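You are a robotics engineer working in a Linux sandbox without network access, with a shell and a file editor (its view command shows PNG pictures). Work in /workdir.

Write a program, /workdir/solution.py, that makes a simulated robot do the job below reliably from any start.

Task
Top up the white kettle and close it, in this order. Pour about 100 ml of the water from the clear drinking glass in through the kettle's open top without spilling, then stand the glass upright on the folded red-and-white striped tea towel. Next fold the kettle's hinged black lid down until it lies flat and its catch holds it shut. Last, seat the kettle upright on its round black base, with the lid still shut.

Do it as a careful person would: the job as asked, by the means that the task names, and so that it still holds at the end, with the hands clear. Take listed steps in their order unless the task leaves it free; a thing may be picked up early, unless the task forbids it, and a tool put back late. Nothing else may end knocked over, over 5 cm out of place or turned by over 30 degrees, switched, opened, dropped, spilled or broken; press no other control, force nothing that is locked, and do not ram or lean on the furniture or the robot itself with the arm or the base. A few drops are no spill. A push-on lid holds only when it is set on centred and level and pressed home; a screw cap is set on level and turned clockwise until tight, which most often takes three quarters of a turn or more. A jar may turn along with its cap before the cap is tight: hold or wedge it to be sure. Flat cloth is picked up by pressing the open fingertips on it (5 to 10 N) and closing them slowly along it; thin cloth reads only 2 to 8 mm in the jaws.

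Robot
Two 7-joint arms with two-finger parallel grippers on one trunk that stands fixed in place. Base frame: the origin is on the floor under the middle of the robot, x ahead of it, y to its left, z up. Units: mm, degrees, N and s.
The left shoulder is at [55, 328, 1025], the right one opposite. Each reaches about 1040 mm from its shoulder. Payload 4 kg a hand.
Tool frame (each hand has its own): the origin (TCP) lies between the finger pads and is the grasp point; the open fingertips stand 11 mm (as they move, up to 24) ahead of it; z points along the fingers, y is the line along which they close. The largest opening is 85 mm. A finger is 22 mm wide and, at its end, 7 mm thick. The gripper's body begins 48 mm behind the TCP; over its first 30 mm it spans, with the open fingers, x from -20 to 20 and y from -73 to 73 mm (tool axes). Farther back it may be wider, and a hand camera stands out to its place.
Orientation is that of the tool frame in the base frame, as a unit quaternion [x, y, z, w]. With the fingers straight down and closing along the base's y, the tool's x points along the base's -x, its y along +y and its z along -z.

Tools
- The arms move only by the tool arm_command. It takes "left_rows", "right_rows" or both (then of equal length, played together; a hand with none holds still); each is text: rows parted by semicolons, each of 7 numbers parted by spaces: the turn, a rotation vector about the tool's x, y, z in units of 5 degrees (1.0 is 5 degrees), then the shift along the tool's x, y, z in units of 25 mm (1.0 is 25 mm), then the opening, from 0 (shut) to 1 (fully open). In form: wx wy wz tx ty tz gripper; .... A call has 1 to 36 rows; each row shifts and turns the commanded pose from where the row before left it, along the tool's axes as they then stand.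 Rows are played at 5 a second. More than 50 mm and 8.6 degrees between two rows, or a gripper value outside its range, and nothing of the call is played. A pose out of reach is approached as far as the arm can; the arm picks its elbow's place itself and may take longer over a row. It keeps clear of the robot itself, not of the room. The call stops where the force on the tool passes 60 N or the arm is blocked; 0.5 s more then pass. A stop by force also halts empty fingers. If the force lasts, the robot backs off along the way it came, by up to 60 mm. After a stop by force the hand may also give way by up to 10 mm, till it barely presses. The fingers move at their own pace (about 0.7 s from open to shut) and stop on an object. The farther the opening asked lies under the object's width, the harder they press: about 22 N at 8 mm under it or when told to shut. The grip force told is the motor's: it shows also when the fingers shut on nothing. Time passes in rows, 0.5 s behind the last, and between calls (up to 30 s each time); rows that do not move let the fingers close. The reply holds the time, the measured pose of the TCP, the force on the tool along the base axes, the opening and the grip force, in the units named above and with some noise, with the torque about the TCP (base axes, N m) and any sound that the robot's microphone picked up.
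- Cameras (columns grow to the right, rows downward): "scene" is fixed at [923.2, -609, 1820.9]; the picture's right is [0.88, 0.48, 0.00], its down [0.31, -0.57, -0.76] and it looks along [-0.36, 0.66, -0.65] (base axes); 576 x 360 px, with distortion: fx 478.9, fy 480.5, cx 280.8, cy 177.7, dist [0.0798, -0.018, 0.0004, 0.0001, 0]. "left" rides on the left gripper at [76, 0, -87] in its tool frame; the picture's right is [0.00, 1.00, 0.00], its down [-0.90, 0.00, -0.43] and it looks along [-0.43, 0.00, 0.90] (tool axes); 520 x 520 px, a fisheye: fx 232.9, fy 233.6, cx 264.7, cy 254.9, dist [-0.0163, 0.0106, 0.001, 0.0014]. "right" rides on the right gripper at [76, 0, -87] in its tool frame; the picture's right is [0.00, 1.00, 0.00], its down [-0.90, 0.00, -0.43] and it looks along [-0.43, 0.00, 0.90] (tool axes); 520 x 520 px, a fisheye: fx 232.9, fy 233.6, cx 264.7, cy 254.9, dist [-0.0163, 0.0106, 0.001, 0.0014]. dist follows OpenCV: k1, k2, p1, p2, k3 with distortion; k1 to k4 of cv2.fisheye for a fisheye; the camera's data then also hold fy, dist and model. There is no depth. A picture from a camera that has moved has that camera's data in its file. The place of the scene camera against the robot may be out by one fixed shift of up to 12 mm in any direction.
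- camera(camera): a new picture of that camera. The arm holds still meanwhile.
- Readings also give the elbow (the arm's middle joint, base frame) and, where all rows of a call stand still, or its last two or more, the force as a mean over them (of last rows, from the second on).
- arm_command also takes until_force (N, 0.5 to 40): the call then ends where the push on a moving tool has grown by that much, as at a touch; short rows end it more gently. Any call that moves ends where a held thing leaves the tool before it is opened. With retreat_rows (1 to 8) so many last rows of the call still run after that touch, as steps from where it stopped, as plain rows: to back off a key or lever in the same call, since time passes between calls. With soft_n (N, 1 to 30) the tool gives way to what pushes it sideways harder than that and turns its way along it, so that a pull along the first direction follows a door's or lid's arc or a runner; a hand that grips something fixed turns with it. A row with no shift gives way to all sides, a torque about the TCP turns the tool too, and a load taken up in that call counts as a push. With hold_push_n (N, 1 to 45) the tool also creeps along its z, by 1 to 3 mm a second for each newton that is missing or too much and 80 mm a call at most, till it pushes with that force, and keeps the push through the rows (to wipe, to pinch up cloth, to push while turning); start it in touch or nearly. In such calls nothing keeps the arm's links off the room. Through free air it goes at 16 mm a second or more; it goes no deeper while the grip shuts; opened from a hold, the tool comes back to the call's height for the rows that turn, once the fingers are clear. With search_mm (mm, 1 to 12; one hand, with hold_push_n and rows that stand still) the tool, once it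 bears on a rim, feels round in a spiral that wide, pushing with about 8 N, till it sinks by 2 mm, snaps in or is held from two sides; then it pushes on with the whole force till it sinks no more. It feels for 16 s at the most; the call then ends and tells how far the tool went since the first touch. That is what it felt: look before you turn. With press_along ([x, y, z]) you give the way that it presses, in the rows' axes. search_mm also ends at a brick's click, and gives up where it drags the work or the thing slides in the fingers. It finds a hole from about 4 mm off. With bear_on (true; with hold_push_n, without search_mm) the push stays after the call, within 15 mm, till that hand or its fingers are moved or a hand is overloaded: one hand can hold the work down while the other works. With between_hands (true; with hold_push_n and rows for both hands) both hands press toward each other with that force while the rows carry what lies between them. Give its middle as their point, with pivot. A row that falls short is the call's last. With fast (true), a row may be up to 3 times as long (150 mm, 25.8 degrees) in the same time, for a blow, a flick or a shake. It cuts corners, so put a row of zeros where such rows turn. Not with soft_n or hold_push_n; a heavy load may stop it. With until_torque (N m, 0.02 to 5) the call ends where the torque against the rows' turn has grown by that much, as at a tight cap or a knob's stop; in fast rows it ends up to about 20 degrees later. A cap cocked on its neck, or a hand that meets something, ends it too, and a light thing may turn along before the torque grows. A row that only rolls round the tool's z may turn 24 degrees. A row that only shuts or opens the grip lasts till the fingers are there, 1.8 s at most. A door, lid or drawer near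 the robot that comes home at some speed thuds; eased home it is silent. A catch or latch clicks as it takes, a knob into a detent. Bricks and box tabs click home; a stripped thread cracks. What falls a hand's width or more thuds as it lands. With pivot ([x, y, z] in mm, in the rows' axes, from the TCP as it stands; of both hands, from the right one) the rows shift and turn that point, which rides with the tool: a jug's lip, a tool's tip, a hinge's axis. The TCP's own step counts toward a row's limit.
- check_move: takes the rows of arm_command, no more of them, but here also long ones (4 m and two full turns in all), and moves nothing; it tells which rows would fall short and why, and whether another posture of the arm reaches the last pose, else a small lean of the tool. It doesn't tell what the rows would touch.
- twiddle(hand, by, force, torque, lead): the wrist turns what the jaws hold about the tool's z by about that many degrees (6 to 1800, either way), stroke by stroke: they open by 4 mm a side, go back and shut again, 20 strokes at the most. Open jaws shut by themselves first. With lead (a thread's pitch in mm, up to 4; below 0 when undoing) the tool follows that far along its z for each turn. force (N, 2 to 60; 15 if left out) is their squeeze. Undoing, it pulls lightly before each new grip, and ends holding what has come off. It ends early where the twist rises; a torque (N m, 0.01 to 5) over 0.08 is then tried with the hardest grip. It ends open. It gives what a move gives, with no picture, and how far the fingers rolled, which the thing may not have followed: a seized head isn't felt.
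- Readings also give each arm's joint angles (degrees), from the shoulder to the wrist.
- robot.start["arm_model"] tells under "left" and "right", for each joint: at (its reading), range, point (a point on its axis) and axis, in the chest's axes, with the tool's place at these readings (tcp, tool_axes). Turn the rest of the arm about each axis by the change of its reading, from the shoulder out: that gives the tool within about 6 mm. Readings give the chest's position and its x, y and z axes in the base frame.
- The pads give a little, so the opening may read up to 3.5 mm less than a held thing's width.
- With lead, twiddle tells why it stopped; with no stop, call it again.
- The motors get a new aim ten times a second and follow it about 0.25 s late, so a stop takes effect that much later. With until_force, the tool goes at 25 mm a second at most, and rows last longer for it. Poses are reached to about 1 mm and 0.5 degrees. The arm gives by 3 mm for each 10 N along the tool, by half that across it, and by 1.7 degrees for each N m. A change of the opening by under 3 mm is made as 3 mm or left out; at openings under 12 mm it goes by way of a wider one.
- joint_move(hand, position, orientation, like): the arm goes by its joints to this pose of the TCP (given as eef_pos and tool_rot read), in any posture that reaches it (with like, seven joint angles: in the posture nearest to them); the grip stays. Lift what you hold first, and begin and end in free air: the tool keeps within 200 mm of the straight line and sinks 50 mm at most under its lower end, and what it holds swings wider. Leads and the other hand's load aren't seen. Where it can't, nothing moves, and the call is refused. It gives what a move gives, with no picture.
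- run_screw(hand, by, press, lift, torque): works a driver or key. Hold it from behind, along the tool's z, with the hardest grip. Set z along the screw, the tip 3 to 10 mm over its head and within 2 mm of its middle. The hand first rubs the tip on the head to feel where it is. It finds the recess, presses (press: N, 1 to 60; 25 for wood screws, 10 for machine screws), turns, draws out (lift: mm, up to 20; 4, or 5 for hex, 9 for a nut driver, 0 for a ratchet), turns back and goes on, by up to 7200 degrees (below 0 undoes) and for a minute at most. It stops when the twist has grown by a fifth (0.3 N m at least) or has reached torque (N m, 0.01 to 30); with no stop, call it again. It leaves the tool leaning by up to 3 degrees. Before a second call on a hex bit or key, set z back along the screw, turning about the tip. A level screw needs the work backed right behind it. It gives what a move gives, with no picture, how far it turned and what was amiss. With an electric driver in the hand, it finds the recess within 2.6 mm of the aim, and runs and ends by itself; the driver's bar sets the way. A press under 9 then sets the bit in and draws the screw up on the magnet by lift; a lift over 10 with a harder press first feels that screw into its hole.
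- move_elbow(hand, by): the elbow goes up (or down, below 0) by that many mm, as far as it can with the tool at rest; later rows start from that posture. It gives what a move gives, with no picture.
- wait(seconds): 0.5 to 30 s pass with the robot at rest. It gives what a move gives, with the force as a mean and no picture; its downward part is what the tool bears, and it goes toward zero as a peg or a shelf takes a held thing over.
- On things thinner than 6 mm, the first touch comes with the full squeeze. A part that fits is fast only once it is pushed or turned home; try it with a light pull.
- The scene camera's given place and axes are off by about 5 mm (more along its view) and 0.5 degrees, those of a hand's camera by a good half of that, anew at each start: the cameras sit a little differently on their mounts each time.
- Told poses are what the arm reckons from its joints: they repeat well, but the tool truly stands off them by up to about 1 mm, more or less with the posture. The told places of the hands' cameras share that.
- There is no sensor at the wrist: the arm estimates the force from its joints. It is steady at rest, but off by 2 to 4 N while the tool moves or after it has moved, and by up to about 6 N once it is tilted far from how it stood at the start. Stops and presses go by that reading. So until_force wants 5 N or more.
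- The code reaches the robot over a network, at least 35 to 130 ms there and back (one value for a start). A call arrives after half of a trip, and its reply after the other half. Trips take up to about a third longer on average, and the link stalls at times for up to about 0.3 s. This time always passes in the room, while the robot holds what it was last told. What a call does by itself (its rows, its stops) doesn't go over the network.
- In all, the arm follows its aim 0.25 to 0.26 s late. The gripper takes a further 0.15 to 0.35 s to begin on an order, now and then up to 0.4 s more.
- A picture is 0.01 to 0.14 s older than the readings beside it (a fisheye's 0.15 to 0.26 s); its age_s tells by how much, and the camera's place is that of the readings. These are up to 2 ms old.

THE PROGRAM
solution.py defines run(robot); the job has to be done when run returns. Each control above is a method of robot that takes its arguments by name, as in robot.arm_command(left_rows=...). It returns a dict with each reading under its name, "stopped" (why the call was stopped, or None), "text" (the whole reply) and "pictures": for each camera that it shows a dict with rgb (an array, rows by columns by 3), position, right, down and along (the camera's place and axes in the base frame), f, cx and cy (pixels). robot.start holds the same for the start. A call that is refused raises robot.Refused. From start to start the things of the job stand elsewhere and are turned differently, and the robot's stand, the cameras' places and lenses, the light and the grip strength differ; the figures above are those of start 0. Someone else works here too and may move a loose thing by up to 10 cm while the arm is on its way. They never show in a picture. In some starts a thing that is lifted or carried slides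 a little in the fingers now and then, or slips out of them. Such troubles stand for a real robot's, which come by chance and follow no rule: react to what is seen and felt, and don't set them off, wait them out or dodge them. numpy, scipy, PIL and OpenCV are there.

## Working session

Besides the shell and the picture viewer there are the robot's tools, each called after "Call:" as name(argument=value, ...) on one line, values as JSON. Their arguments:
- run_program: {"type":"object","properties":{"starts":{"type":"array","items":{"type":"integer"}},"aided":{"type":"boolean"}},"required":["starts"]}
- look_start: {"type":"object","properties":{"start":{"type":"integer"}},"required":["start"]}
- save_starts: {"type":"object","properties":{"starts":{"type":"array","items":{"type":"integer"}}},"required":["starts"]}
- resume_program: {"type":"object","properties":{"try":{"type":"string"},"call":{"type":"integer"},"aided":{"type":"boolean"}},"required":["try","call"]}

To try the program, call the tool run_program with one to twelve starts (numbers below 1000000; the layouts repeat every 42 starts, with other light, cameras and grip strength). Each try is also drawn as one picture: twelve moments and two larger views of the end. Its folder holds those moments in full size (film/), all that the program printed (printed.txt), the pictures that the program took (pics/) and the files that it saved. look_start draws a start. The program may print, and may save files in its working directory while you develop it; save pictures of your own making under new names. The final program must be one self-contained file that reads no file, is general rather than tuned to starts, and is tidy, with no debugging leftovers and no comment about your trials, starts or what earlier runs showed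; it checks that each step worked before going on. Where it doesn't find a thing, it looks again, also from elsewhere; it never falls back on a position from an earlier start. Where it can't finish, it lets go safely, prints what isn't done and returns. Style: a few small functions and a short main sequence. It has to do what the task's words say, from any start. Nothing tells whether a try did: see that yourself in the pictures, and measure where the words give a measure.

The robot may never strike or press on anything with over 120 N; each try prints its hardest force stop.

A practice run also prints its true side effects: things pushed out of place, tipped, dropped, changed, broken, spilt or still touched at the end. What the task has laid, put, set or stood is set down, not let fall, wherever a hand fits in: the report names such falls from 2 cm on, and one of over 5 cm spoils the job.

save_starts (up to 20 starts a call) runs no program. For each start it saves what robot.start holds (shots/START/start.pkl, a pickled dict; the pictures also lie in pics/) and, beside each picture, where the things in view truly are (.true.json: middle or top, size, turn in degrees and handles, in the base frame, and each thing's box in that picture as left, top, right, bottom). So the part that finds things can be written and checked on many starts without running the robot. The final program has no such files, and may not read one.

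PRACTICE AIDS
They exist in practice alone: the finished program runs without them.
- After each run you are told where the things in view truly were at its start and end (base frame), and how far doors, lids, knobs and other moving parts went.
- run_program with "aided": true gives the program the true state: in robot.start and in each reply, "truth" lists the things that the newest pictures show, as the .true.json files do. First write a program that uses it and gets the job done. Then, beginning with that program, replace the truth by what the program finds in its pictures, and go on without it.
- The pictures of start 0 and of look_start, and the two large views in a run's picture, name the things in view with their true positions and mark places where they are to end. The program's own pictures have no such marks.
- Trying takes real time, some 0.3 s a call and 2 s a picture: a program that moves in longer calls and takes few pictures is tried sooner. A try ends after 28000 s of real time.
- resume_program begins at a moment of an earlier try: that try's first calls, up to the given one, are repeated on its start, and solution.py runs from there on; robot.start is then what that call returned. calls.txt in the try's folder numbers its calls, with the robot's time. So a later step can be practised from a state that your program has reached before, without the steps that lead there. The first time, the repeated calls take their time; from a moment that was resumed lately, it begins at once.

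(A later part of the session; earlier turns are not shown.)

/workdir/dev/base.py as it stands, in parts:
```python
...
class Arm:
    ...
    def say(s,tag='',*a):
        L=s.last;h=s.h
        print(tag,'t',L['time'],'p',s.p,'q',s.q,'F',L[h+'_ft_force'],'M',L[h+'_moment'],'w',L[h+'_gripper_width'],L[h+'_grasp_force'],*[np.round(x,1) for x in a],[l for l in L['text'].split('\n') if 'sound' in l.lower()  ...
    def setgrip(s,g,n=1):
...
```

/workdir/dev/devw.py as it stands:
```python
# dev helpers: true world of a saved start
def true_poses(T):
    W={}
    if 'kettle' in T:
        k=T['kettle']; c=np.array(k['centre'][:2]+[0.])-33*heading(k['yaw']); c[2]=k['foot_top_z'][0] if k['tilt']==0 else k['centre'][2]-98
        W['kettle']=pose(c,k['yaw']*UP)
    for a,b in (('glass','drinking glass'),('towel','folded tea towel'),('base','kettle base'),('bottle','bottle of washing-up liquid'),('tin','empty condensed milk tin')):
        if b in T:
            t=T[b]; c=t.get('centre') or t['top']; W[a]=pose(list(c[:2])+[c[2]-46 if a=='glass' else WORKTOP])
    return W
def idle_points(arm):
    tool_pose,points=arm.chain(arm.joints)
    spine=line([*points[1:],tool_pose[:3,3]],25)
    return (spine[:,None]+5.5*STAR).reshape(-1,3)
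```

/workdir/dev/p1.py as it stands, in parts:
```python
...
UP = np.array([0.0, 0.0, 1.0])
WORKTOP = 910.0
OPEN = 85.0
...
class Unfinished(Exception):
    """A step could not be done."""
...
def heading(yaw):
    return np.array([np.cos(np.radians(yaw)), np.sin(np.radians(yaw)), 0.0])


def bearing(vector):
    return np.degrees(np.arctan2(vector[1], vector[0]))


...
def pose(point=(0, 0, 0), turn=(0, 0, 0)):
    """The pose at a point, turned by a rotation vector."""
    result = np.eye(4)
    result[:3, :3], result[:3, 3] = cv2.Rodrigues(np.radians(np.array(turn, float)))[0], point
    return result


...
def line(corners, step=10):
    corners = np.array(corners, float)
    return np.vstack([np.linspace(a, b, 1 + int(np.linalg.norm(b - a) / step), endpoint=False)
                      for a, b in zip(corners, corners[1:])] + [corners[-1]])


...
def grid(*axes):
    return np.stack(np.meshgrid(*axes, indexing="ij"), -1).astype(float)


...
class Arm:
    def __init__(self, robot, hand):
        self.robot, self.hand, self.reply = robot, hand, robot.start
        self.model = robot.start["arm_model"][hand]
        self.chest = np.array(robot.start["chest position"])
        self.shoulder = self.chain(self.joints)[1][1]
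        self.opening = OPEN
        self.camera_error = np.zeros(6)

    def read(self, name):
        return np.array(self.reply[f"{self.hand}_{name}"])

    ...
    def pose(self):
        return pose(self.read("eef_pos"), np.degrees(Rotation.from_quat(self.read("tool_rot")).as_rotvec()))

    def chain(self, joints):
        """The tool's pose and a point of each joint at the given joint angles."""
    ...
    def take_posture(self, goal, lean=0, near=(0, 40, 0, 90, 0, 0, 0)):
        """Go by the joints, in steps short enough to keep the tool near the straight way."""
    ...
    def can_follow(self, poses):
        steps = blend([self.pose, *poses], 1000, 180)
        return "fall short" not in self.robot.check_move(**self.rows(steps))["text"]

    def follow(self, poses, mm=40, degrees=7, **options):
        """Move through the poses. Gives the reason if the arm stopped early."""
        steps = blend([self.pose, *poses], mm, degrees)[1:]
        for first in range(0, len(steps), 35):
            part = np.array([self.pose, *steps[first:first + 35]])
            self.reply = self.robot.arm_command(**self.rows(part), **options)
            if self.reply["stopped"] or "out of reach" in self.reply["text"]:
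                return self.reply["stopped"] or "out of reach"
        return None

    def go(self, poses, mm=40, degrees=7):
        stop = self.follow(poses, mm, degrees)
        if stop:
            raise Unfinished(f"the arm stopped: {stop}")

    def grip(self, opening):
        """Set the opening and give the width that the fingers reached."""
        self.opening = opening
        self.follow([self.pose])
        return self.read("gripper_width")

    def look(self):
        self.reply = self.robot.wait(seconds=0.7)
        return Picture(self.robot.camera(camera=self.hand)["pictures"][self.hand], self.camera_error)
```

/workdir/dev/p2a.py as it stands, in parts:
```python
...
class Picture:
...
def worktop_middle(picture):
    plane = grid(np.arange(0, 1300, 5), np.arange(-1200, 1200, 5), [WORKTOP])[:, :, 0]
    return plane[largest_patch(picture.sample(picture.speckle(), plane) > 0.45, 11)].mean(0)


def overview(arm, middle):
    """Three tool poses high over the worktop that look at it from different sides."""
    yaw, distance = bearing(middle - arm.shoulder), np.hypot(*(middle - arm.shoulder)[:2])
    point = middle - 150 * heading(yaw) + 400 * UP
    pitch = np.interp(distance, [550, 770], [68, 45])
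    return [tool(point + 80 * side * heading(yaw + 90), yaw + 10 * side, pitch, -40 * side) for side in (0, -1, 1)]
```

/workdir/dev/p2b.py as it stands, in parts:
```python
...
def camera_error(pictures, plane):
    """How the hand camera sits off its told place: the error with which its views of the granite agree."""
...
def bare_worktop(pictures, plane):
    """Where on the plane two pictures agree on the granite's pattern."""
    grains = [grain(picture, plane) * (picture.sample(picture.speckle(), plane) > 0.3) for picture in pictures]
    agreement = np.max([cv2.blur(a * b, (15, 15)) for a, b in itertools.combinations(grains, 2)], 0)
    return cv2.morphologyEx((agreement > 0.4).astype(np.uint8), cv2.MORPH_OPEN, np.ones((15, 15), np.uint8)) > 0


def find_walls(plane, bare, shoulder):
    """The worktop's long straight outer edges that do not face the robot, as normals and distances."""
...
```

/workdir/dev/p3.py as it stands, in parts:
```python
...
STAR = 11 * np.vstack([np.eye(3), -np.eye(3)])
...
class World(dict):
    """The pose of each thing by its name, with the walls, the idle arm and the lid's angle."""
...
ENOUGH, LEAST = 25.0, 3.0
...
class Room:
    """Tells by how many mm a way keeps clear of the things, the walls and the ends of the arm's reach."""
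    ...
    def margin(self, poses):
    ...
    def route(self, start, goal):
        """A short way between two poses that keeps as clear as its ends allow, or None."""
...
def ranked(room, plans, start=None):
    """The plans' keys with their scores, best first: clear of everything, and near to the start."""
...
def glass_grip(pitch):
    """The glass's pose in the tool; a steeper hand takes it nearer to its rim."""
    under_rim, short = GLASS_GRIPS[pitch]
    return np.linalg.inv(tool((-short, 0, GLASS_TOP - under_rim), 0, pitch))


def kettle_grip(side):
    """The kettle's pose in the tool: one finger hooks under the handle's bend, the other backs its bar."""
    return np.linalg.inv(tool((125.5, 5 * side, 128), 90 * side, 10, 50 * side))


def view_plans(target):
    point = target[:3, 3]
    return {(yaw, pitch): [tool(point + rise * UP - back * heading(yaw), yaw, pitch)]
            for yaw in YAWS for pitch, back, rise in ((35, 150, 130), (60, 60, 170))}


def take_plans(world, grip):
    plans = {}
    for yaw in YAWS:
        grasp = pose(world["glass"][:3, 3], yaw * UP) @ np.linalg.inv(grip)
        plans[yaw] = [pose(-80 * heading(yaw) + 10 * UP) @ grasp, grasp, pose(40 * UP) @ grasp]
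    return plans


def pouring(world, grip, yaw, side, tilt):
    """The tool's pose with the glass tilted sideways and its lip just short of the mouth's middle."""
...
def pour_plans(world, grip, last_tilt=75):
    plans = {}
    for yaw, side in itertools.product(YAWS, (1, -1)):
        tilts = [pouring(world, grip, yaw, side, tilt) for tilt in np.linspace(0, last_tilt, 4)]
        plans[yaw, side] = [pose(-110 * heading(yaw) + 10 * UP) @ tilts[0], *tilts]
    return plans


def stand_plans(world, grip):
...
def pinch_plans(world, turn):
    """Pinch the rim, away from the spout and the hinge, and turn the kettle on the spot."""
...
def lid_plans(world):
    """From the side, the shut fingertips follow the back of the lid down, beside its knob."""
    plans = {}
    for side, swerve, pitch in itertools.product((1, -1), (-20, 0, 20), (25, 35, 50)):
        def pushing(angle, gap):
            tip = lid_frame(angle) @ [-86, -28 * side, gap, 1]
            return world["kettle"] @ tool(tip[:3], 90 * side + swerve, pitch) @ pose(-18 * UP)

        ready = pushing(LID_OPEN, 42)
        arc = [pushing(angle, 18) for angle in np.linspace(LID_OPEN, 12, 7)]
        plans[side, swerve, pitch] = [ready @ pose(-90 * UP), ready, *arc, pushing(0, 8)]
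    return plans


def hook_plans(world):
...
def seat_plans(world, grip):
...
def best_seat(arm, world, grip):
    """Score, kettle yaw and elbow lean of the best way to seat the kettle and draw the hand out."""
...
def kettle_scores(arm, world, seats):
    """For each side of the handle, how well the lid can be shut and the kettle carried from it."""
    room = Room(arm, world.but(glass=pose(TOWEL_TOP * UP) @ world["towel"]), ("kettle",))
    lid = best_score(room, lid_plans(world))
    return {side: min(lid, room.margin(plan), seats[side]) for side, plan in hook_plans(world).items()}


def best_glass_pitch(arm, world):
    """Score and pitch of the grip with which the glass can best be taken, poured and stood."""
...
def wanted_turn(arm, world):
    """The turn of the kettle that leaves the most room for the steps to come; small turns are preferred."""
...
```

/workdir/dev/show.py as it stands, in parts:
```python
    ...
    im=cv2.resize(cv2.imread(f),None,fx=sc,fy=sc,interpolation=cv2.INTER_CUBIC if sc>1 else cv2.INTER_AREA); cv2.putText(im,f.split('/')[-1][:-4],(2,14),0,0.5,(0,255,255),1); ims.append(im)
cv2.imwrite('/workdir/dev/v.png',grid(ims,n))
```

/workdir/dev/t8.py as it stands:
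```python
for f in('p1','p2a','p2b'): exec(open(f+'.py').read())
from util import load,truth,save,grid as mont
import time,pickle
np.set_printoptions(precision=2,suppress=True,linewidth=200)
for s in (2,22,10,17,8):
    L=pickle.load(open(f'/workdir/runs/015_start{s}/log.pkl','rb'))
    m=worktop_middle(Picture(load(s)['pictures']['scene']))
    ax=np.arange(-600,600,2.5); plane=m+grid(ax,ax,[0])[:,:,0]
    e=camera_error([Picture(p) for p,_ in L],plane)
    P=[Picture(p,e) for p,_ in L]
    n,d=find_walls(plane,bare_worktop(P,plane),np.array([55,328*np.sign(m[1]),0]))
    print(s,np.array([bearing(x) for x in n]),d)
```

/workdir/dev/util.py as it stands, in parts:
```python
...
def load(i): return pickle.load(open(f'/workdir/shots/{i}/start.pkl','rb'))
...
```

View /workdir/start0/pics/000_scene.png

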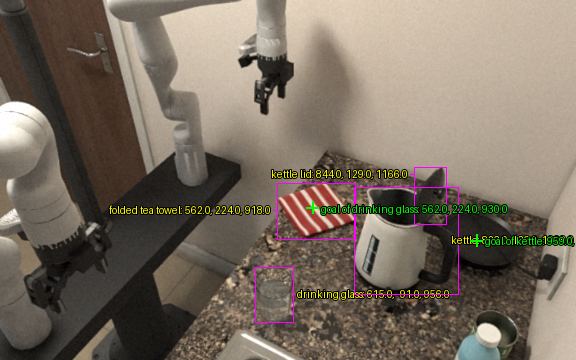

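```bash
cd /workdir/dev; cat > p4.py <<'EOF'


# ---------------------------------------------------------------- the steps

def survey(robot):
    """Choose the arm, raise it over the worktop and find the walls and the things."""
    middle = worktop_middle(Picture(robot.start["pictures"]["scene"]))
    arm, idle = sorted((Arm(robot, hand) for hand in ("left", "right")),
                       key=lambda arm: np.linalg.norm(arm.shoulder - middle))
    raised, views, pictures = arm.pose, overview(arm, middle), []
    raised[:3, 3] = arm.shoulder + 300 * heading(bearing(raised[:3, 3] - arm.shoulder)) + 255 * UP
    arm.go([raised])
    arm.take_posture(views[0])
    for view in views:
        arm.go([view])
        pictures.append(arm.look())
    plane = middle + grid(*[np.arange(-600, 600, 2.5)] * 2, [0])[:, :, 0]
    arm.camera_error = camera_error(pictures, plane)
    pictures = [Picture(picture.data, arm.camera_error) for picture in pictures]
    idle_tool, idle_joints = idle.chain(idle.joints)
    idle_arm = line([*idle_joints[1:], idle_tool[:3, 3]], 25)[:, None] + 5.5 * STAR
    world = World(find_walls(plane, bare_worktop(pictures, plane), arm.shoulder), idle_arm.reshape(-1, 3))
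    find_things(arm, world, pictures, plane)
    return arm, world


def travel(arm, world, plan, held=None, lean=0):
    """Go to the plan's first pose, if a way is clear and the arm can follow the whole plan."""
    way = Room(arm, world, held=held, opening=arm.opening, lean=lean).route(arm.pose, plan[0])
    if way is None or not arm.can_follow([*way, *plan[1:]]):
        return False
    arm.go(way, *((22, 5) if held else (45, 8)))
    return True


def approach(arm, world, name, planner, held=None, touching=True, lean=0):
    """Go to the start of the best plan and look at the thing from there; plan anew if it has moved."""
    for _ in range(4):
        plans = planner(world)
        room = Room(arm, world, (name,) * touching, held, arm.opening, lean)
        choices = [key for score, key in ranked(room, plans, arm.pose) if score > LEAST]
        key = next((key for key in choices[:15] if travel(arm, world, plans[key], held, lean)), None)
        if key is None:
            raise Unfinished(f"there is no clear way to the {name}")
        print(name, key, 'margin %.0f' % room.margin(plans[key]), 'choice', choices.index(key))
        if locate(arm, world, name) < 12:
            return key, planner(world)[key]
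    raise Unfinished(f"the {name} does not stay in its place")


def inspect(arm, world, name):
    approach(arm, world, name, lambda world: view_plans(world[name]), touching=False)


def turn_kettle(arm, world):
    """Turn the kettle on the spot, stroke by stroke, until its lid and handle can be reached."""
    for _ in range(6):
        turn = wanted_turn(arm, world)
        print('turn', turn)
        if not turn:
            return
        arm.grip(34)
        _, plan = approach(arm, world, "kettle", lambda world: pinch_plans(world, np.clip(turn, -60, 60)))
        if not arm.follow(plan[:2], 15, until_force=12) and 3 < arm.grip(0) < 20:
            arm.follow(plan[2:-1], 10, 4)
        arm.grip(34)
        arm.go([pose(70 * UP) @ arm.pose])
        locate(arm, world, "kettle")


def take_glass(arm, world):
    arm.grip(OPEN)
    inspect(arm, world, "glass")
    grip = glass_grip(best_glass_pitch(arm, world)[1])
    for _ in range(3):
        _, plan = approach(arm, world, "glass", lambda world: take_plans(world, grip))
        arm.go(plan[:2], 12)
        if arm.grip(0) > 65:
            arm.follow(plan[2:], 6)
            if arm.read("gripper_width") > 65:
                arm.look()
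                return grip
        arm.grip(OPEN)
        arm.go(plan[:1], 15)
    raise Unfinished("the glass cannot be held")


def pour(arm, world, grip):
    (yaw, side), plan = approach(arm, world, "kettle", lambda world: pour_plans(world, grip), ("glass", grip), False)
    last_tilt = 66
    tilts = [pouring(world, grip, yaw, side, tilt) for tilt in np.r_[0:30:6, 30:last_tilt:1.2, last_tilt]]
    arm.go(tilts, 20)
    arm.robot.wait(seconds=2)
    arm.look()
    arm.go(tilts[::-4] + [tilts[0]], 20)
    arm.look()
    arm.go(plan[:1], 20)


def stand_glass(arm, world, grip):
    _, plan = approach(arm, world, "towel", lambda world: stand_plans(world, grip), ("glass", grip))
    arm.go(plan[:2], 15)
    print('stand', arm.follow([pose(-8 * UP) @ plan[2]], 3, until_force=6), np.round(arm.pose[2, 3] - plan[2][2, 3], 1))
    arm.grip(OPEN)
    world["glass"] = arm.pose @ grip
    arm.go(plan[3:], 12)
    locate(arm, world, "glass")


def shut_lid(arm, world):
    arm.grip(0)
    for _ in range(3):
        _, plan = approach(arm, world, "kettle", lid_plans)
        arm.follow(plan[:-1], 12)
        arm.follow([pose(-8 * UP) @ plan[-1]], 4, until_force=12)
        clicked = "click" in arm.reply["text"]
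        print('lid', clicked, arm.reply['stopped'], np.round(arm.pose[2, 3] - plan[-1][2, 3], 1))
        arm.go([pose(60 * UP) @ arm.pose])
        if clicked:
            world.lid_angle = 0
            return
    raise Unfinished("the lid does not stay shut")


def seat_kettle(arm, world):
    arm.grip(OPEN)
    inspect(arm, world, "base")
    inspect(arm, world, "kettle")
    seats = {side: best_seat(arm, world, kettle_grip(side)) for side in (1, -1)}
    scores = kettle_scores(arm, world, {side: seats[side][0] for side in seats})
    side = max(scores, key=scores.get)
    grip, (_, yaw, lean) = kettle_grip(side), seats[side]
    print('side', side, scores, seats[side])
    _, plan = approach(arm, world, "kettle", lambda world: {side: hook_plans(world)[side]})
    for part in np.linspace(0, lean, 1 + abs(lean) // 17)[1:]:
        arm.take_posture(plan[0], part, arm.joints)
    arm.go(plan[:2], 12)
    arm.go([pose(14 * UP) @ plan[1]], 5)
    arm.grip(64.3)
    for _ in range(3):
        if not arm.follow(plan[2:], 6):
            break
    print('lifted', arm.read("ft_force"), arm.read("gripper_width"), arm.reply["stopped"])
    locate(arm, world, "kettle")
    _, plan = approach(arm, world, "base", lambda world: {yaw: seat_plans(world, grip)[yaw]}, ("kettle", grip), lean=lean)
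    arm.go(plan[:2], 15)
    locate(arm, world, "kettle")
    print('seat', arm.follow([pose(-2 * UP) @ plan[2]], 4), arm.read("ft_force"), np.round(arm.pose[:3, 3] - plan[2][:3, 3], 1))
    arm.grip(OPEN)
    low = pose(-12 * UP) @ arm.pose
    arm.go([low, low @ pose(-65 * UP)], 10)
    locate(arm, world, "kettle")


def run(robot):
    arm, world = survey(robot)
    turn_kettle(arm, world)
    grip = take_glass(arm, world)
    pour(arm, world, grip)
    stand_glass(arm, world, grip)
    shut_lid(arm, world)
    seat_kettle(arm, world)
EOF
cat > aid.py <<'EOF'

# ---- dev harness: truth in place of perception, and logging
import pickle,sys,traceback
np.set_printoptions(precision=1,suppress=True,linewidth=200)
LOG=[]; TRUTH={}; META={}
class Proxy:
    def __init__(s,robot): s._r=robot; s.start=robot.start; s.Refused=robot.Refused; s.n=0; s.last=robot.start; s.note(robot.start)
    def note(s,r):
        for t in r.get('truth',[]): TRUTH.setdefault(t['name'],{}).update(t)
    def __getattr__(s,name):
        def call(**k):
            r=getattr(s._r,name)(**k); s.n+=1
            if name=='camera':
                s.note(r); st=[f.name for f in traceback.extract_stack()]; st=st[st.index('_run') if '_run' in st else 0:]
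                LOG.append(dict(where=[x for x in st if x in globals() and x not in('run','look')],n=s.n,cam=k['camera'],pic=r['pictures'][k['camera']],truth=r.get('truth'),all=copy.deepcopy(TRUTH),last={a:b for a,b in s.last.items() if a not in('pictures','truth')}))
            elif name!='check_move':
                s.last=r
                if 'heard' in r['text']: print('  [%d]'%s.n,[l for l in r['text'].split('\n') if 'heard' in l][0][:60])
            return r
        return call
def find_things(arm,world,pictures,plane):
    arm.robot.camera(camera='scene')
    world.update(true_poses(TRUTH)); META.update(hand=arm.hand,walls=world.walls,err=arm.camera_error,idle=world.idle_arm,world=dict(world),middle=plane.mean((0,1)))
    print('walls',np.array([bearing(n) for n in world.walls[0]]),world.walls[1],[n for n in('glass','kettle','towel','base','bottle','tin') if n not in world])
def locate(arm,world,name):
    arm.look(); LOG[-1]['name']=name; arm.robot.camera(camera='scene'); LOG[-1]['name']=name
    old=world[name]; new=true_poses(TRUTH); world.update(new)
    d=np.linalg.norm((old-world[name])[:2,3])
    if d>4: print('  moved',name,(world[name]-old)[:3,3],TRUTH['kettle']['tilt'] if name=='kettle' else '')
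    return d
_real=run
def run(robot):
    try: _real(Proxy(robot))
    except Exception as e: print('FAILED',repr(e)[:200],[(f.name,f.lineno) for f in traceback.extract_tb(sys.exc_info()[2])][2:5])
    META['start']={k:v for k,v in robot.start.items()}
    pickle.dump((META,LOG),open('log.pkl','wb'))
EOF
sed -i "/print('calib'/d" p2b.py
cat > mka.sh <<'EOF'
cd /workdir/dev; cat p1.py p2a.py p2b.py p3.py p4.py devw.py aid.py "$@" > ../solution.py; python -m py_compile ../solution.py
EOF
sh mka.sh; python t8.py
```

```text
2 [ 44.5 134.5] [1110.7   446.23]
22 [ 43.5 134.5] [1087.83  433.51]
10 [ 45.5 -45.5] [ 486.41 1106.62]
17 [ 44.  -47.5] [ 458.58 1120.49]
8 [87.5 -0.5] [ 513.8  1144.34]
```

Call:
run_program(starts=[3,0], aided=true)

```text
start 3: the program ran to its end; ended at 134 s after 82 calls; force stops 0; side effects: none; picture: runs/017_start3/film.png
truly, at the start (base frame, mm): drinking glass middle [616.0, -38.0, 956.0], turned 75.0 degrees; kettle middle [870.0, 63.0, 1008.0], turned -98.0 degrees; folded tea towel middle [626.0, 202.0, 918.0], turned 30.0 degrees; kettle lid middle [868.0, 41.0, 1166.0], turned to 81.8 degrees (shut 0.0, open 82.0); kettle base top [897.0, 303.0, 927.0], turned 85.0 degrees
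truly, at the end (base frame, mm): drinking glass middle [626.0, 202.0, 973.0], turned 66.0 degrees; kettle middle [870.0, 63.0, 1008.0], turned -98.0 degrees; folded tea towel middle [626.0, 202.0, 918.0], turned 30.0 degrees; kettle lid middle [874.0, 91.0, 1109.0], turned to -0.0 degrees (shut 0.0, open 82.0); kettle base top [897.0, 303.0, 927.0], turned 85.0 degrees; kettle base cord middle [960.0, 153.0, 975.0]; kettle base plug middle [1088.0, 140.0, 1080.0], turned -90.0 degrees; washing-up liquid cap middle [1008.0, -69.0, 1091.0], turned -90.0 degrees; kettle switch middle [771.0, 52.0, 932.0], turned to 0.0 degrees (shut 0.0, open 14.0); bottle of washing-up liquid middle [1008.0, -69.0, 1002.0], turned -90.0 degrees; empty condensed milk tin middle [1030.0, 30.0, 951.0], turned -180.0 degrees; kettle base middle [897.0, 303.0, 921.0], turned 175.0 degrees; top kitchen unit drawer middle [725.0, 199.0, 787.0], slid to 0.0 (shut 0.0, open 475.0)
truly, parts that move: kettle lid turns from 0 (shut) to 82 (open) degrees: 81.8 at the start, -0 to 81.8 on the way, -0 at the end; kettle switch turns from 0 (shut) to 14 (open) degrees: 0 at the start, 0 to 0 on the way, 0 at the end; top kitchen unit drawer slides from 0 (shut) to 475 (open) mm: 0 at the start, 0 to 0 on the way, 0 at the end; second kitchen unit drawer slides from 0 (shut) to 475 (open) mm: 0 at the start, 0 to 0 on the way, 0 at the end
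walls [ 0. 89.] [1109.5  498.7] ['bottle', 'tin']
turn 0
glass (20, 60) margin 68 choice 0
glass 20 margin 58 choice 0
kettle (-20, -1) margin 13 choice 0
towel 10 margin 31 choice 0
stand stopped in row 9 (left hand): the force on the tool changed by as much as was asked; the commanded pose now lies on the row's line, as far along as the tool got -0.1
kettle (1, 20, 25) margin 39 choice 0
  [64] heard: click
lid False stopped in row 10 (left hand): the force on the tool changed by as much as was asked; the commanded pose now lies on the row's line, as far along as the tool got 11.1
kettle (1, 20, 25) margin 39 choice 0
lid False stopped in row 9 (left hand): the force on the tool changed by as much as was asked; the commanded pose now lies on the row's line, as far along as the tool got 10.8
kettle (1, 20, 25) margin 39 choice 0
lid False stopped in row 9 (left hand): the force on the tool changed by as much as was asked; the commanded pose now lies on the row's line, as far along as the tool got 11.0
FAILED Unfinished('the lid does not stay shut') [('shut_lid', 714)]

start 0: the program ran to its end; ended at 172 s after 110 calls; force stops 0; side effects: none; picture: runs/017_start0/film.png
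truly, at the start (base frame, mm): drinking glass middle [615.0, -91.0, 956.0], turned 109.0 degrees; kettle middle [823.0, 133.0, 1008.0], turned -12.0 degrees; folded tea towel middle [562.0, 224.0, 918.0], turned 54.0 degrees; kettle lid middle [844.0, 129.0, 1166.0], turned to 81.8 degrees (shut 0.0, open 82.0); kettle base top [959.0, 317.0, 927.0], turned -64.0 degrees
truly, at the end (base frame, mm): drinking glass middle [560.0, 224.0, 973.0], turned 105.0 degrees; kettle middle [794.0, 214.0, 1008.0], turned 62.0 degrees; folded tea towel middle [562.0, 224.0, 918.0], turned 53.0 degrees; kettle lid middle [780.0, 190.0, 1109.0], turned to -0.0 degrees (shut 0.0, open 82.0); kettle base top [959.0, 317.0, 927.0], turned -64.0 degrees; kettle switch middle [890.0, 190.0, 932.0], turned to 0.0 degrees (shut 0.0, open 14.0); kettle base cord middle [1002.0, 268.0, 970.0]; kettle base plug middle [1088.0, 140.0, 1080.0], turned -90.0 degrees; kettle base middle [959.0, 317.0, 921.0], turned 26.0 degrees; washing-up liquid cap middle [1008.0, -69.0, 1091.0], turned -90.0 degrees; top kitchen unit drawer middle [725.0, 199.0, 787.0], slid to 0.0 (shut 0.0, open 475.0); empty condensed milk tin middle [1030.0, 30.0, 951.0], turned -180.0 degrees; bottle of washing-up liquid middle [1008.0, -69.0, 1002.0], turned -90.0 degrees
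truly, parts that move: kettle lid turns from 0 (shut) to 82 (open) degrees: 81.8 at the start, -0 to 81.9 on the way, -0 at the end; kettle switch turns from 0 (shut) to 14 (open) degrees: 0 at the start, 0 to 0 on the way, 0 at the end; top kitchen unit drawer slides from 0 (shut) to 475 (open) mm: 0 at the start, 0 to 0 on the way, 0 at the end; second kitchen unit drawer slides from 0 (shut) to 475 (open) mm: 0 at the start, 0 to 0 on the way, 0 at the end
walls [ 0.5 89. ] [1105.   495.8] ['bottle', 'tin']
turn 75
kettle (75, -1, 45) margin 56 choice 0
  moved kettle [-0.9  6.9  0. ] 0
turn 15
kettle (75, -1, 45) margin 13 choice 0
  moved kettle [-3.2  7.1  0. ] 0
turn 0
glass (20, 60) margin 44 choice 0
glass 20 margin 58 choice 0
kettle (20, 1) margin 12 choice 0
towel 20 margin 34 choice 0
stand stopped in row 3 (left hand): the force on the tool changed by as much as was asked; the commanded pose now lies on the row's line, as far along as the tool got 19.6
kettle (-1, 20, 25) margin 101 choice 0
  [92] heard: click
lid False stopped in row 9 (left hand): the force on the tool changed by as much as was asked; the commanded pose now lies on the row's line, as far along as the tool got 9.7
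kettle (-1, 20, 25) margin 101 choice 0
lid False stopped in row 8 (left hand): the force on the tool changed by as much as was asked; the commanded pose now lies on the row's line, as far along as the tool got 10.0
kettle (-1, 20, 25) margin 101 choice 0
lid False stopped in row 8 (left hand): the force on the tool changed by as much as was asked; the commanded pose now lies on the row's line, as far along as the tool got 9.8
FAILED Unfinished('the lid does not stay shut') [('shut_lid', 714)]
```

```bash
cd /workdir/dev
cat > sl.py <<'EOF'
import sys,pickle,glob,cv2,numpy as np
from util import grid
# sl.py RUNGLOB cam indices ncol scale
run,cam,idx,n,sc=sys.argv[1],sys.argv[2],sys.argv[3],int(sys.argv[4]),float(sys.argv[5])
ims=[]
for d in sorted(glob.glob(f'/workdir/runs/{run}')):
    M,L=pickle.load(open(d+'/log.pkl','rb'))
    L=[l for l in L if (l['cam']=='scene')==(cam=='scene')]
    sel=list(enumerate(L))
    sel=eval('sel['+idx+']') if idx[0] in '0123456789:-' else [s for s in sel if eval(idx,{'w':s[1]['where'],'name':s[1].get('name'),'i':s[0]})]
    for i,l in sel:
        im=cv2.resize(l['pic']['rgb'][:,:,::-1],None,fx=sc,fy=sc,interpolation=cv2.INTER_CUBIC if sc>1 else cv2.INTER_AREA).copy()
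        cv2.putText(im,'%s %d %s %s'%(d.split('start')[-1],i,l['where'][0],l.get('name','')),(2,14),0,0.45,(0,255,255),1); ims.append(im)
cv2.imwrite('/workdir/dev/v.png',grid(ims,n))
EOF
python sl.py 017_start3 hand 0:12 4 0.8
```

```text
(no output)
```

View /workdir/dev/v.png

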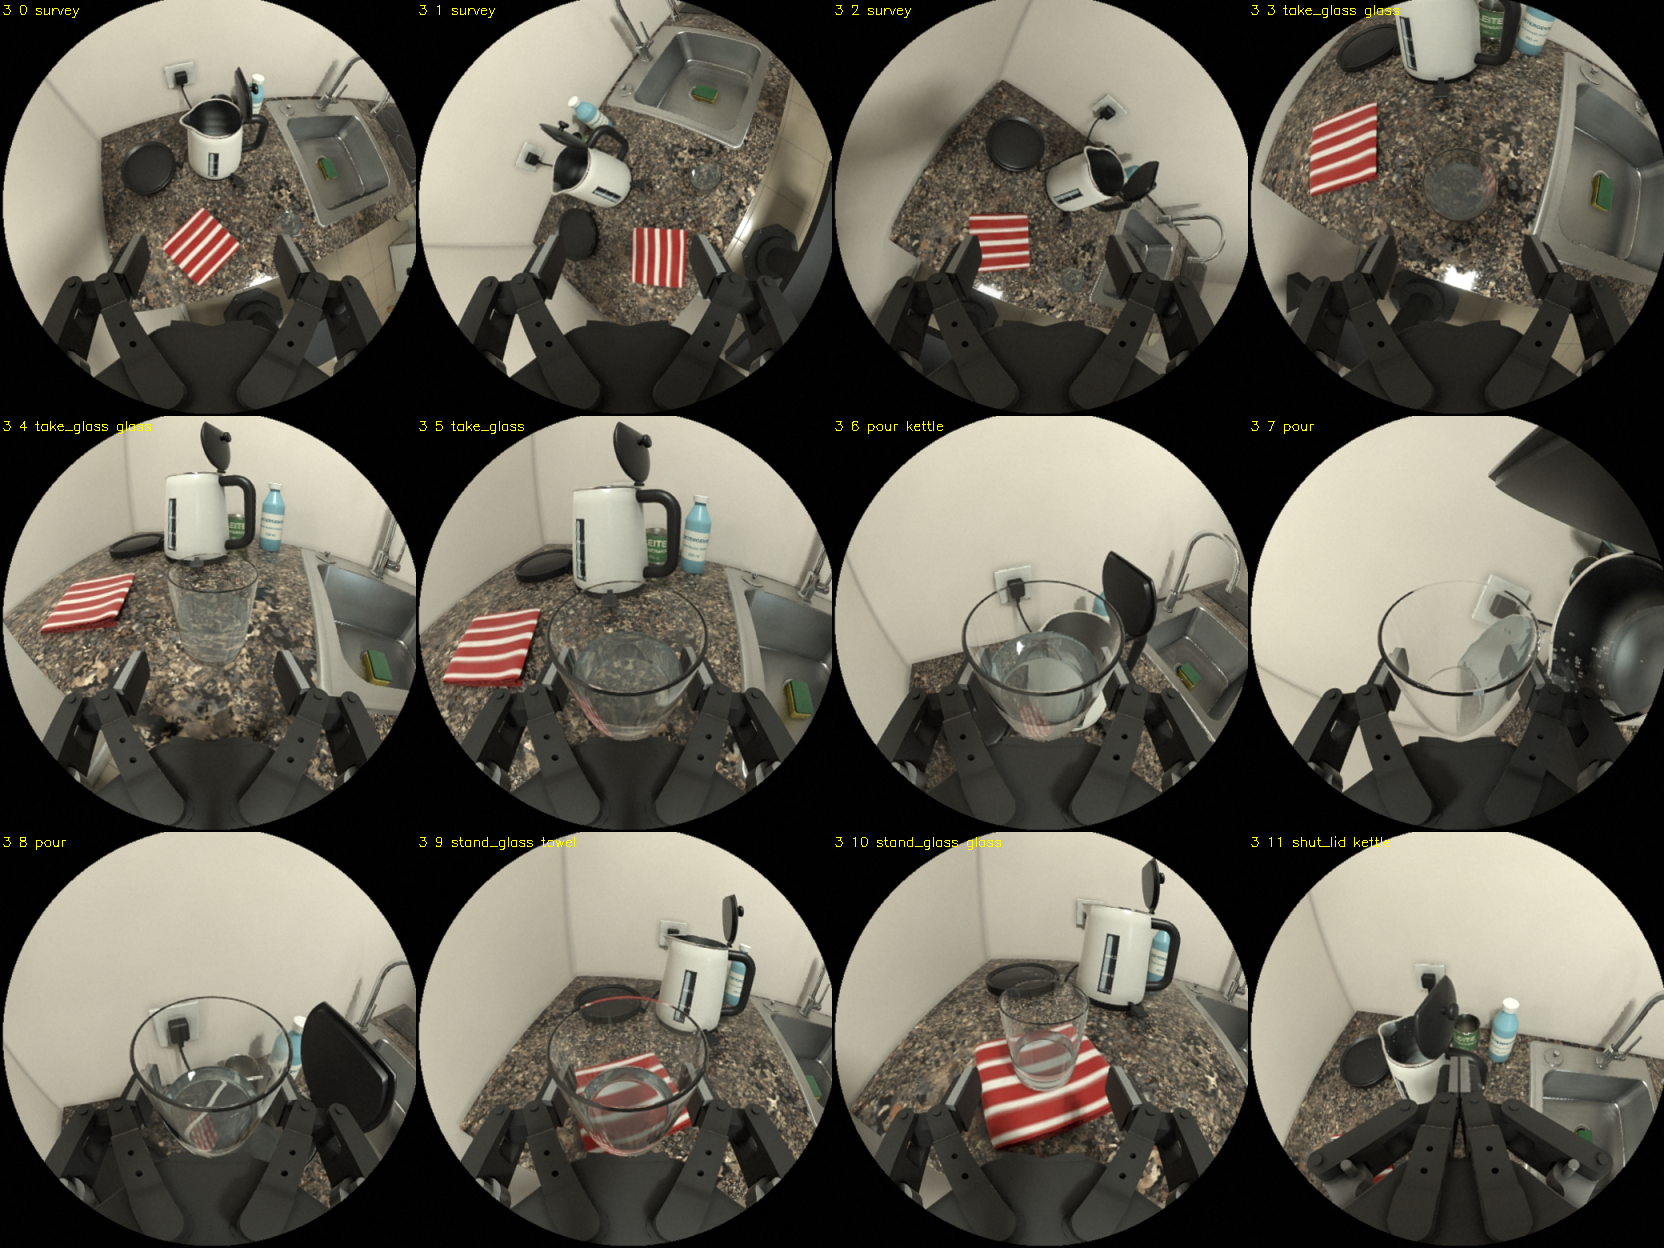

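```bash
cd /workdir/dev; python sl.py '017_start*' scene 'name in("kettle","towel","glass") and i<8' 4 0.72
```

```text
(no output)
```

View /workdir/dev/v.png

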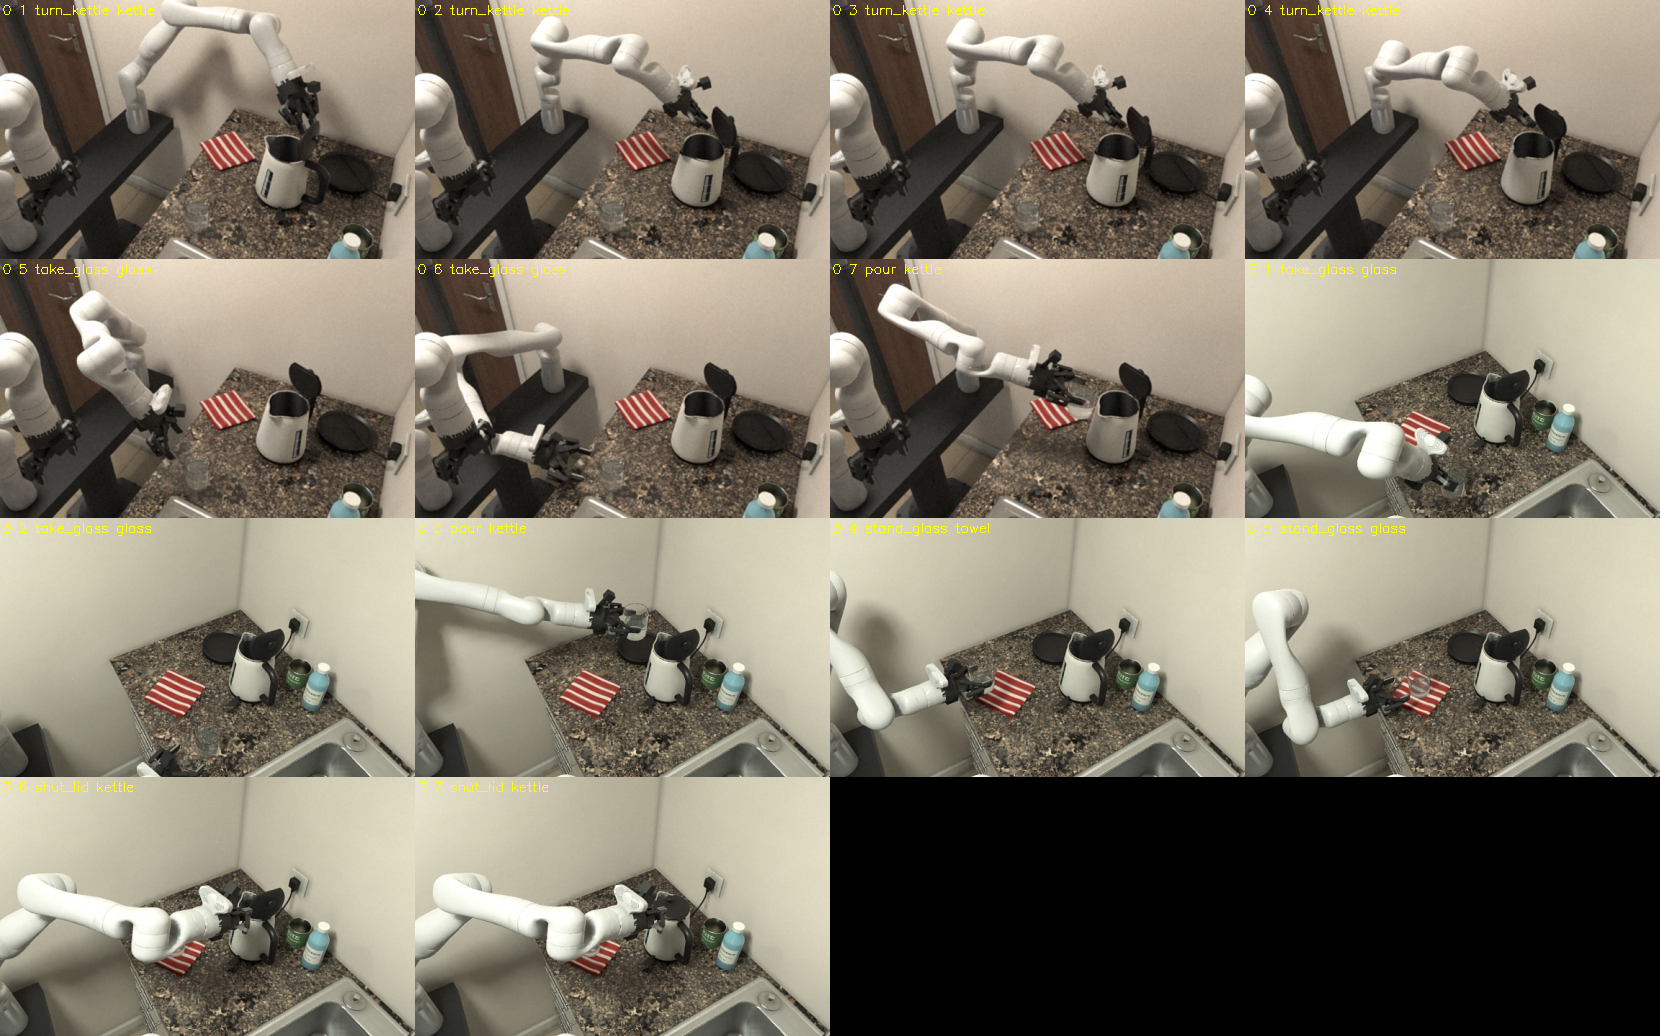

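```bash
cd /workdir/dev; python - <<'EOF'
import re
s=open('p1.py').read()
s=s.replace("""        self.camera_error = np.zeros(6)
""","""        self.camera_error = np.zeros(6)
        self.heard_click = False
""")
s=s.replace("""**options)
            if self.reply["stopped"]""","""**options)
            self.heard_click |= "click" in self.reply["text"]
            if self.reply["stopped"]""")
open('p1.py','w').write(s)
s=open('p4.py').read()
s=s.replace("""    print('stand', arm.follow([pose(-8 * UP) @ plan[2]], 3, until_force=6), np.round(arm.pose[2, 3] - plan[2][2, 3], 1))
""","""    set_down(arm, plan[2])
""")
s=s.replace("""def stand_glass(""",'''def set_down(arm, expected):
    """Lower the tool until it bears at the expected height, or firmly above it."""
    free = arm.read("ft_force")[2]
    for _ in range(5):
        arm.follow([pose(-8 * UP) @ expected], 3, until_force=8)
        print('  down %.1f force %.1f' % (arm.pose[2, 3] - expected[2, 3], arm.read("ft_force")[2] - free))
        if arm.pose[2, 3] < expected[2, 3] + 3 or arm.read("ft_force")[2] > free + 14:
            return


def stand_glass(''')
s=s.replace("""        arm.follow(plan[:-1], 12)
        arm.follow([pose(-8 * UP) @ plan[-1]], 4, until_force=12)
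        clicked = "click" in arm.reply["text"]
        print('lid', clicked, arm.reply['stopped'], np.round(arm.pose[2, 3] - plan[-1][2, 3], 1))
        arm.go([pose(60 * UP) @ arm.pose])
        if clicked:""","""        arm.heard_click = False
        arm.follow(plan[:-1], 12)
        set_down(arm, plan[-1])
        arm.go([pose(60 * UP) @ arm.pose])
        if arm.heard_click:""")
open('p4.py','w').write(s)
s=open('p3.py').read()
s=s.replace("*arc, pushing(0, 8)]","*arc, pushing(0, 18)]")
open('p3.py','w').write(s)
s=open('aid.py').read()
s=s.replace("""    world.update(true_poses(TRUTH)); META""","""    world.update(true_poses(TRUTH)); n,d=world.walls
    if len(d)==2:
        b,s=(0,1) if np.cross(n[0],n[1])[2]>0 else (1,0); corner=np.linalg.solve(n[:,:2],d)
        for nm,(a,c) in (('bottle',(98,566)),('tin',(76,467))): world[nm]=pose(np.r_[corner,WORKTOP]-a*n[b]-c*n[s])
    META""")
s=s.replace(",[n for n in('glass','kettle','towel','base','bottle','tin') if n not in world])",")")
open('aid.py','w').write(s)
EOF
sh mka.sh
```

```text
(no output)
```

Call:
run_program(starts=[0,2,10,19], aided=true)

```text
start 0: the program ran to its end; ended at 156 s after 102 calls; force stops 0; side effects: none; picture: runs/018_start0/film.png
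truly, at the start (base frame, mm): drinking glass middle [615.0, -91.0, 956.0], turned 109.0 degrees; kettle middle [823.0, 133.0, 1008.0], turned -12.0 degrees; folded tea towel middle [562.0, 224.0, 918.0], turned 54.0 degrees; kettle lid middle [844.0, 129.0, 1166.0], turned to 81.8 degrees (shut 0.0, open 82.0); kettle base top [959.0, 317.0, 927.0], turned -64.0 degrees
truly, at the end (base frame, mm): drinking glass middle [562.0, 225.0, 973.0], turned 109.0 degrees; kettle middle [798.0, 184.0, 1008.0], turned 66.0 degrees; folded tea towel middle [562.0, 224.0, 918.0], turned 54.0 degrees; kettle lid middle [786.0, 158.0, 1109.0], turned to -0.0 degrees (shut 0.0, open 82.0); kettle base top [959.0, 317.0, 927.0], turned -64.0 degrees; kettle base middle [959.0, 317.0, 921.0], turned 26.0 degrees; kettle base cord middle [1002.0, 268.0, 970.0]; kettle switch middle [896.0, 167.0, 932.0], turned to 0.0 degrees (shut 0.0, open 14.0); top kitchen unit drawer middle [725.0, 199.0, 787.0], slid to 0.0 (shut 0.0, open 475.0); kettle base plug middle [1088.0, 140.0, 1080.0], turned -90.0 degrees; empty condensed milk tin middle [1030.0, 30.0, 951.0], turned -180.0 degrees; second kitchen unit drawer middle [725.0, 199.0, 642.0], slid to 0.0 (shut 0.0, open 475.0)
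truly, parts that move: kettle lid turns from 0 (shut) to 82 (open) degrees: 81.8 at the start, -0 to 81.9 on the way, -0 at the end; kettle switch turns from 0 (shut) to 14 (open) degrees: 0 at the start, 0 to 0 on the way, 0 at the end; top kitchen unit drawer slides from 0 (shut) to 475 (open) mm: 0 at the start, 0 to 0 on the way, 0 at the end; second kitchen unit drawer slides from 0 (shut) to 475 (open) mm: 0 at the start, 0 to 0 on the way, 0 at the end
walls [ 0. 89.] [1101.   492.9]
turn 90
kettle (75, -1, 45) margin 56 choice 0
  moved kettle [-1.9  7.9  0. ] 0
turn 15
kettle (75, -1, 45) margin 15 choice 0
  moved kettle [-4.2  6.1  0. ] 0
turn 0
glass (20, 60) margin 44 choice 0
glass 20 margin 58 choice 0
kettle (20, 1) margin 12 choice 0
towel 20 margin 34 choice 0
  down -0.4 force 3.3
kettle (-1, 20, 25) margin 111 choice 0
  [92] heard: click
  down -0.0 force 2.3
base (-10, 35) margin 18 choice 0
FAILED Unfinished('the arm stopped: stopped in row 2 (left hand): the arm was blocked (upper arm on something outside); the commanded pose is now the measured one') [('seat_kettle', 731), ('inspect', 646), ('approach', 636)]

start 2: the program ran to its end; ended at 57 s after 30 calls; force stops 0; side effects: none; picture: runs/018_start2/film.png
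truly, at the start (base frame, mm): drinking glass middle [715.0, 531.0, 956.0], turned -93.0 degrees; kettle middle [395.0, 530.0, 1008.0], turned -100.0 degrees; folded tea towel middle [156.0, 651.0, 918.0], turned -43.0 degrees; kettle lid middle [392.0, 509.0, 1166.0], turned to 81.8 degrees (shut 0.0, open 82.0); kettle base top [343.0, 811.0, 927.0], turned -138.0 degrees; kettle switch middle [296.0, 524.0, 932.0], turned to 0.0 degrees (shut 0.0, open 14.0); top kitchen unit drawer middle [408.0, 618.0, 787.0], slid to 0.0 (shut 0.0, open 475.0)
truly, at the end (base frame, mm): drinking glass middle [715.0, 531.0, 956.0], turned -93.0 degrees; kettle middle [425.0, 552.0, 1008.0], turned -25.0 degrees; folded tea towel middle [156.0, 651.0, 918.0], turned -43.0 degrees; kettle lid middle [445.0, 543.0, 1166.0], turned to 81.9 degrees (shut 0.0, open 82.0); kettle base top [343.0, 811.0, 927.0], turned -138.0 degrees; kettle switch middle [406.0, 454.0, 932.0], turned to 0.0 degrees (shut 0.0, open 14.0); kettle base middle [343.0, 811.0, 921.0], turned -48.0 degrees; top kitchen unit drawer middle [408.0, 618.0, 787.0], slid to 0.0 (shut 0.0, open 475.0); kettle base cord middle [570.0, 837.0, 958.0]
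truly, parts that move: kettle lid turns from 0 (shut) to 82 (open) degrees: 81.8 at the start, 76.6 to 81.9 on the way, 81.9 at the end; kettle switch turns from 0 (shut) to 14 (open) degrees: 0 at the start, 0 to 0 on the way, 0 at the end; top kitchen unit drawer slides from 0 (shut) to 475 (open) mm: 0 at the start, 0 to 0 on the way, 0 at the end
walls [ 45. 135.] [1103.7  431.8]
turn 75
kettle (-95, -1, 80) margin 36 choice 0
  moved kettle [-5.6  3.4  0. ] 0
turn 0
FAILED Unfinished('there is no clear way to the glass') [('take_glass', 667), ('inspect', 646), ('approach', 638)]

start 10: the program ran to its end; ended at 160 s after 107 calls; force stops 0; side effects: none; picture: runs/018_start10/film.png
truly, at the start (base frame, mm): drinking glass middle [453.0, -473.0, 956.0], turned 138.0 degrees; kettle middle [638.0, -555.0, 1008.0], turned -147.0 degrees; folded tea towel middle [593.0, -257.0, 918.0], turned 89.0 degrees; kettle lid middle [620.0, -567.0, 1166.0], turned to 81.8 degrees (shut 0.0, open 82.0); kettle base top [903.0, -444.0, 927.0], turned -46.0 degrees; tap spout middle [366.0, -978.0, 1182.0], turned to 0.0 degrees (shut 0.0, open 60.0); sponge middle [255.0, -863.0, 756.0]
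truly, at the end (base frame, mm): drinking glass middle [593.0, -257.0, 973.0], turned 41.0 degrees; kettle middle [891.0, -477.0, 1028.0], turned -121.0 degrees; folded tea towel middle [593.0, -257.0, 918.0], turned 89.0 degrees; kettle lid middle [911.0, -454.0, 1128.0], turned to -0.0 degrees (shut 0.0, open 82.0); kettle base top [900.0, -456.0, 927.0], turned -43.0 degrees; kettle base cord middle [852.0, -533.0, 958.0]; kettle switch middle [792.0, -448.0, 957.0], turned to 0.0 degrees (shut 0.0, open 14.0); kettle base plug middle [868.0, -670.0, 1080.0], turned -135.0 degrees; kettle base middle [900.0, -456.0, 921.0], turned 47.0 degrees; empty condensed milk tin middle [750.0, -707.0, 951.0], turned 135.0 degrees; washing-up liquid cap middle [664.0, -762.0, 1091.0], turned -135.0 degrees; bottle of washing-up liquid middle [664.0, -762.0, 1002.0], turned -135.0 degrees; top kitchen unit drawer middle [653.0, -372.0, 787.0], slid to 0.0 (shut 0.0, open 475.0)
truly, parts that move: kettle lid turns from 0 (shut) to 82 (open) degrees: 81.8 at the start, -0 to 81.8 on the way, -0 at the end; tap spout turns from 0 (shut) to 60 (open) degrees: 0 at the start, 0 to 0 on the way, 0 at the end; kettle switch turns from 0 (shut) to 14 (open) degrees: 0 at the start, 0 to 0 on the way, 0 at the end; top kitchen unit drawer slides from 0 (shut) to 475 (open) mm: 0 at the start, 0 to 0 on the way, 0 at the end; second kitchen unit drawer slides from 0 (shut) to 475 (open) mm: 0 at the start, 0 to 0 on the way, 0 at the end
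walls [ 45.5 -43. ] [ 476.5 1112.1]
turn 0
glass (40, 60) margin 68 choice 0
glass 40 margin 58 choice 0
kettle (-60, -1) margin 13 choice 0
towel -60 margin 38 choice 0
  down -1.3 force 0.2
kettle (1, 0, 25) margin 93 choice 0
  [63] heard: click
  down -0.2 force 2.8
base (-50, 35) margin 67 choice 0
kettle (-50, 35) margin 57 choice 0
side 1 {1: np.float64(24.0), -1: np.float64(-181.599343704121)} (np.float64(24.0), -120, -70)
kettle 1 margin 65 choice 0
lifted [ -2.9  -0.7 -15.7] 64.4 None
  moved kettle [ -4.3  -1.1 107. ] 4
base -120 margin 73 choice 0
  moved kettle [ 61.5 -35.3 -14. ] 2
seat stopped in row 18 (right hand): the held thing left the tool; the commanded pose is now the measured one [-1.5 -0.4 -3.1] [1.6 0.4 1.2]

start 19: the program ran to its end; ended at 36 s after 16 calls; force stops 0; side effects: none; picture: runs/018_start19/film.png
truly, at the start (base frame, mm): drinking glass middle [583.0, -50.0, 956.0], turned -73.0 degrees; kettle middle [862.0, 134.0, 1008.0], turned 179.0 degrees; folded tea towel middle [613.0, 432.0, 918.0], turned -84.0 degrees; kettle lid middle [840.0, 134.0, 1166.0], turned to 81.8 degrees (shut 0.0, open 82.0); kettle base top [866.0, 367.0, 927.0], turned 97.0 degrees
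truly, at the end (base frame, mm): drinking glass middle [583.0, -50.0, 956.0], turned -73.0 degrees; kettle middle [862.0, 134.0, 1008.0], turned 179.0 degrees; folded tea towel middle [613.0, 432.0, 918.0], turned -84.0 degrees; kettle lid middle [840.0, 134.0, 1166.0], turned to 81.8 degrees (shut 0.0, open 82.0); kettle base top [866.0, 367.0, 927.0], turned 97.0 degrees; kettle switch middle [840.0, 231.0, 932.0], turned to 0.0 degrees (shut 0.0, open 14.0)
truly, parts that move: kettle lid turns from 0 (shut) to 82 (open) degrees: 81.8 at the start, 81.8 to 81.8 on the way, 81.8 at the end; kettle switch turns from 0 (shut) to 14 (open) degrees: 0 at the start, 0 to 0 on the way, 0 at the end
walls [ 0.  90.5] [1109.6  528.3]
turn 75
FAILED Unfinished('there is no clear way to the kettle') [('turn_kettle', 657), ('approach', 638)]
```

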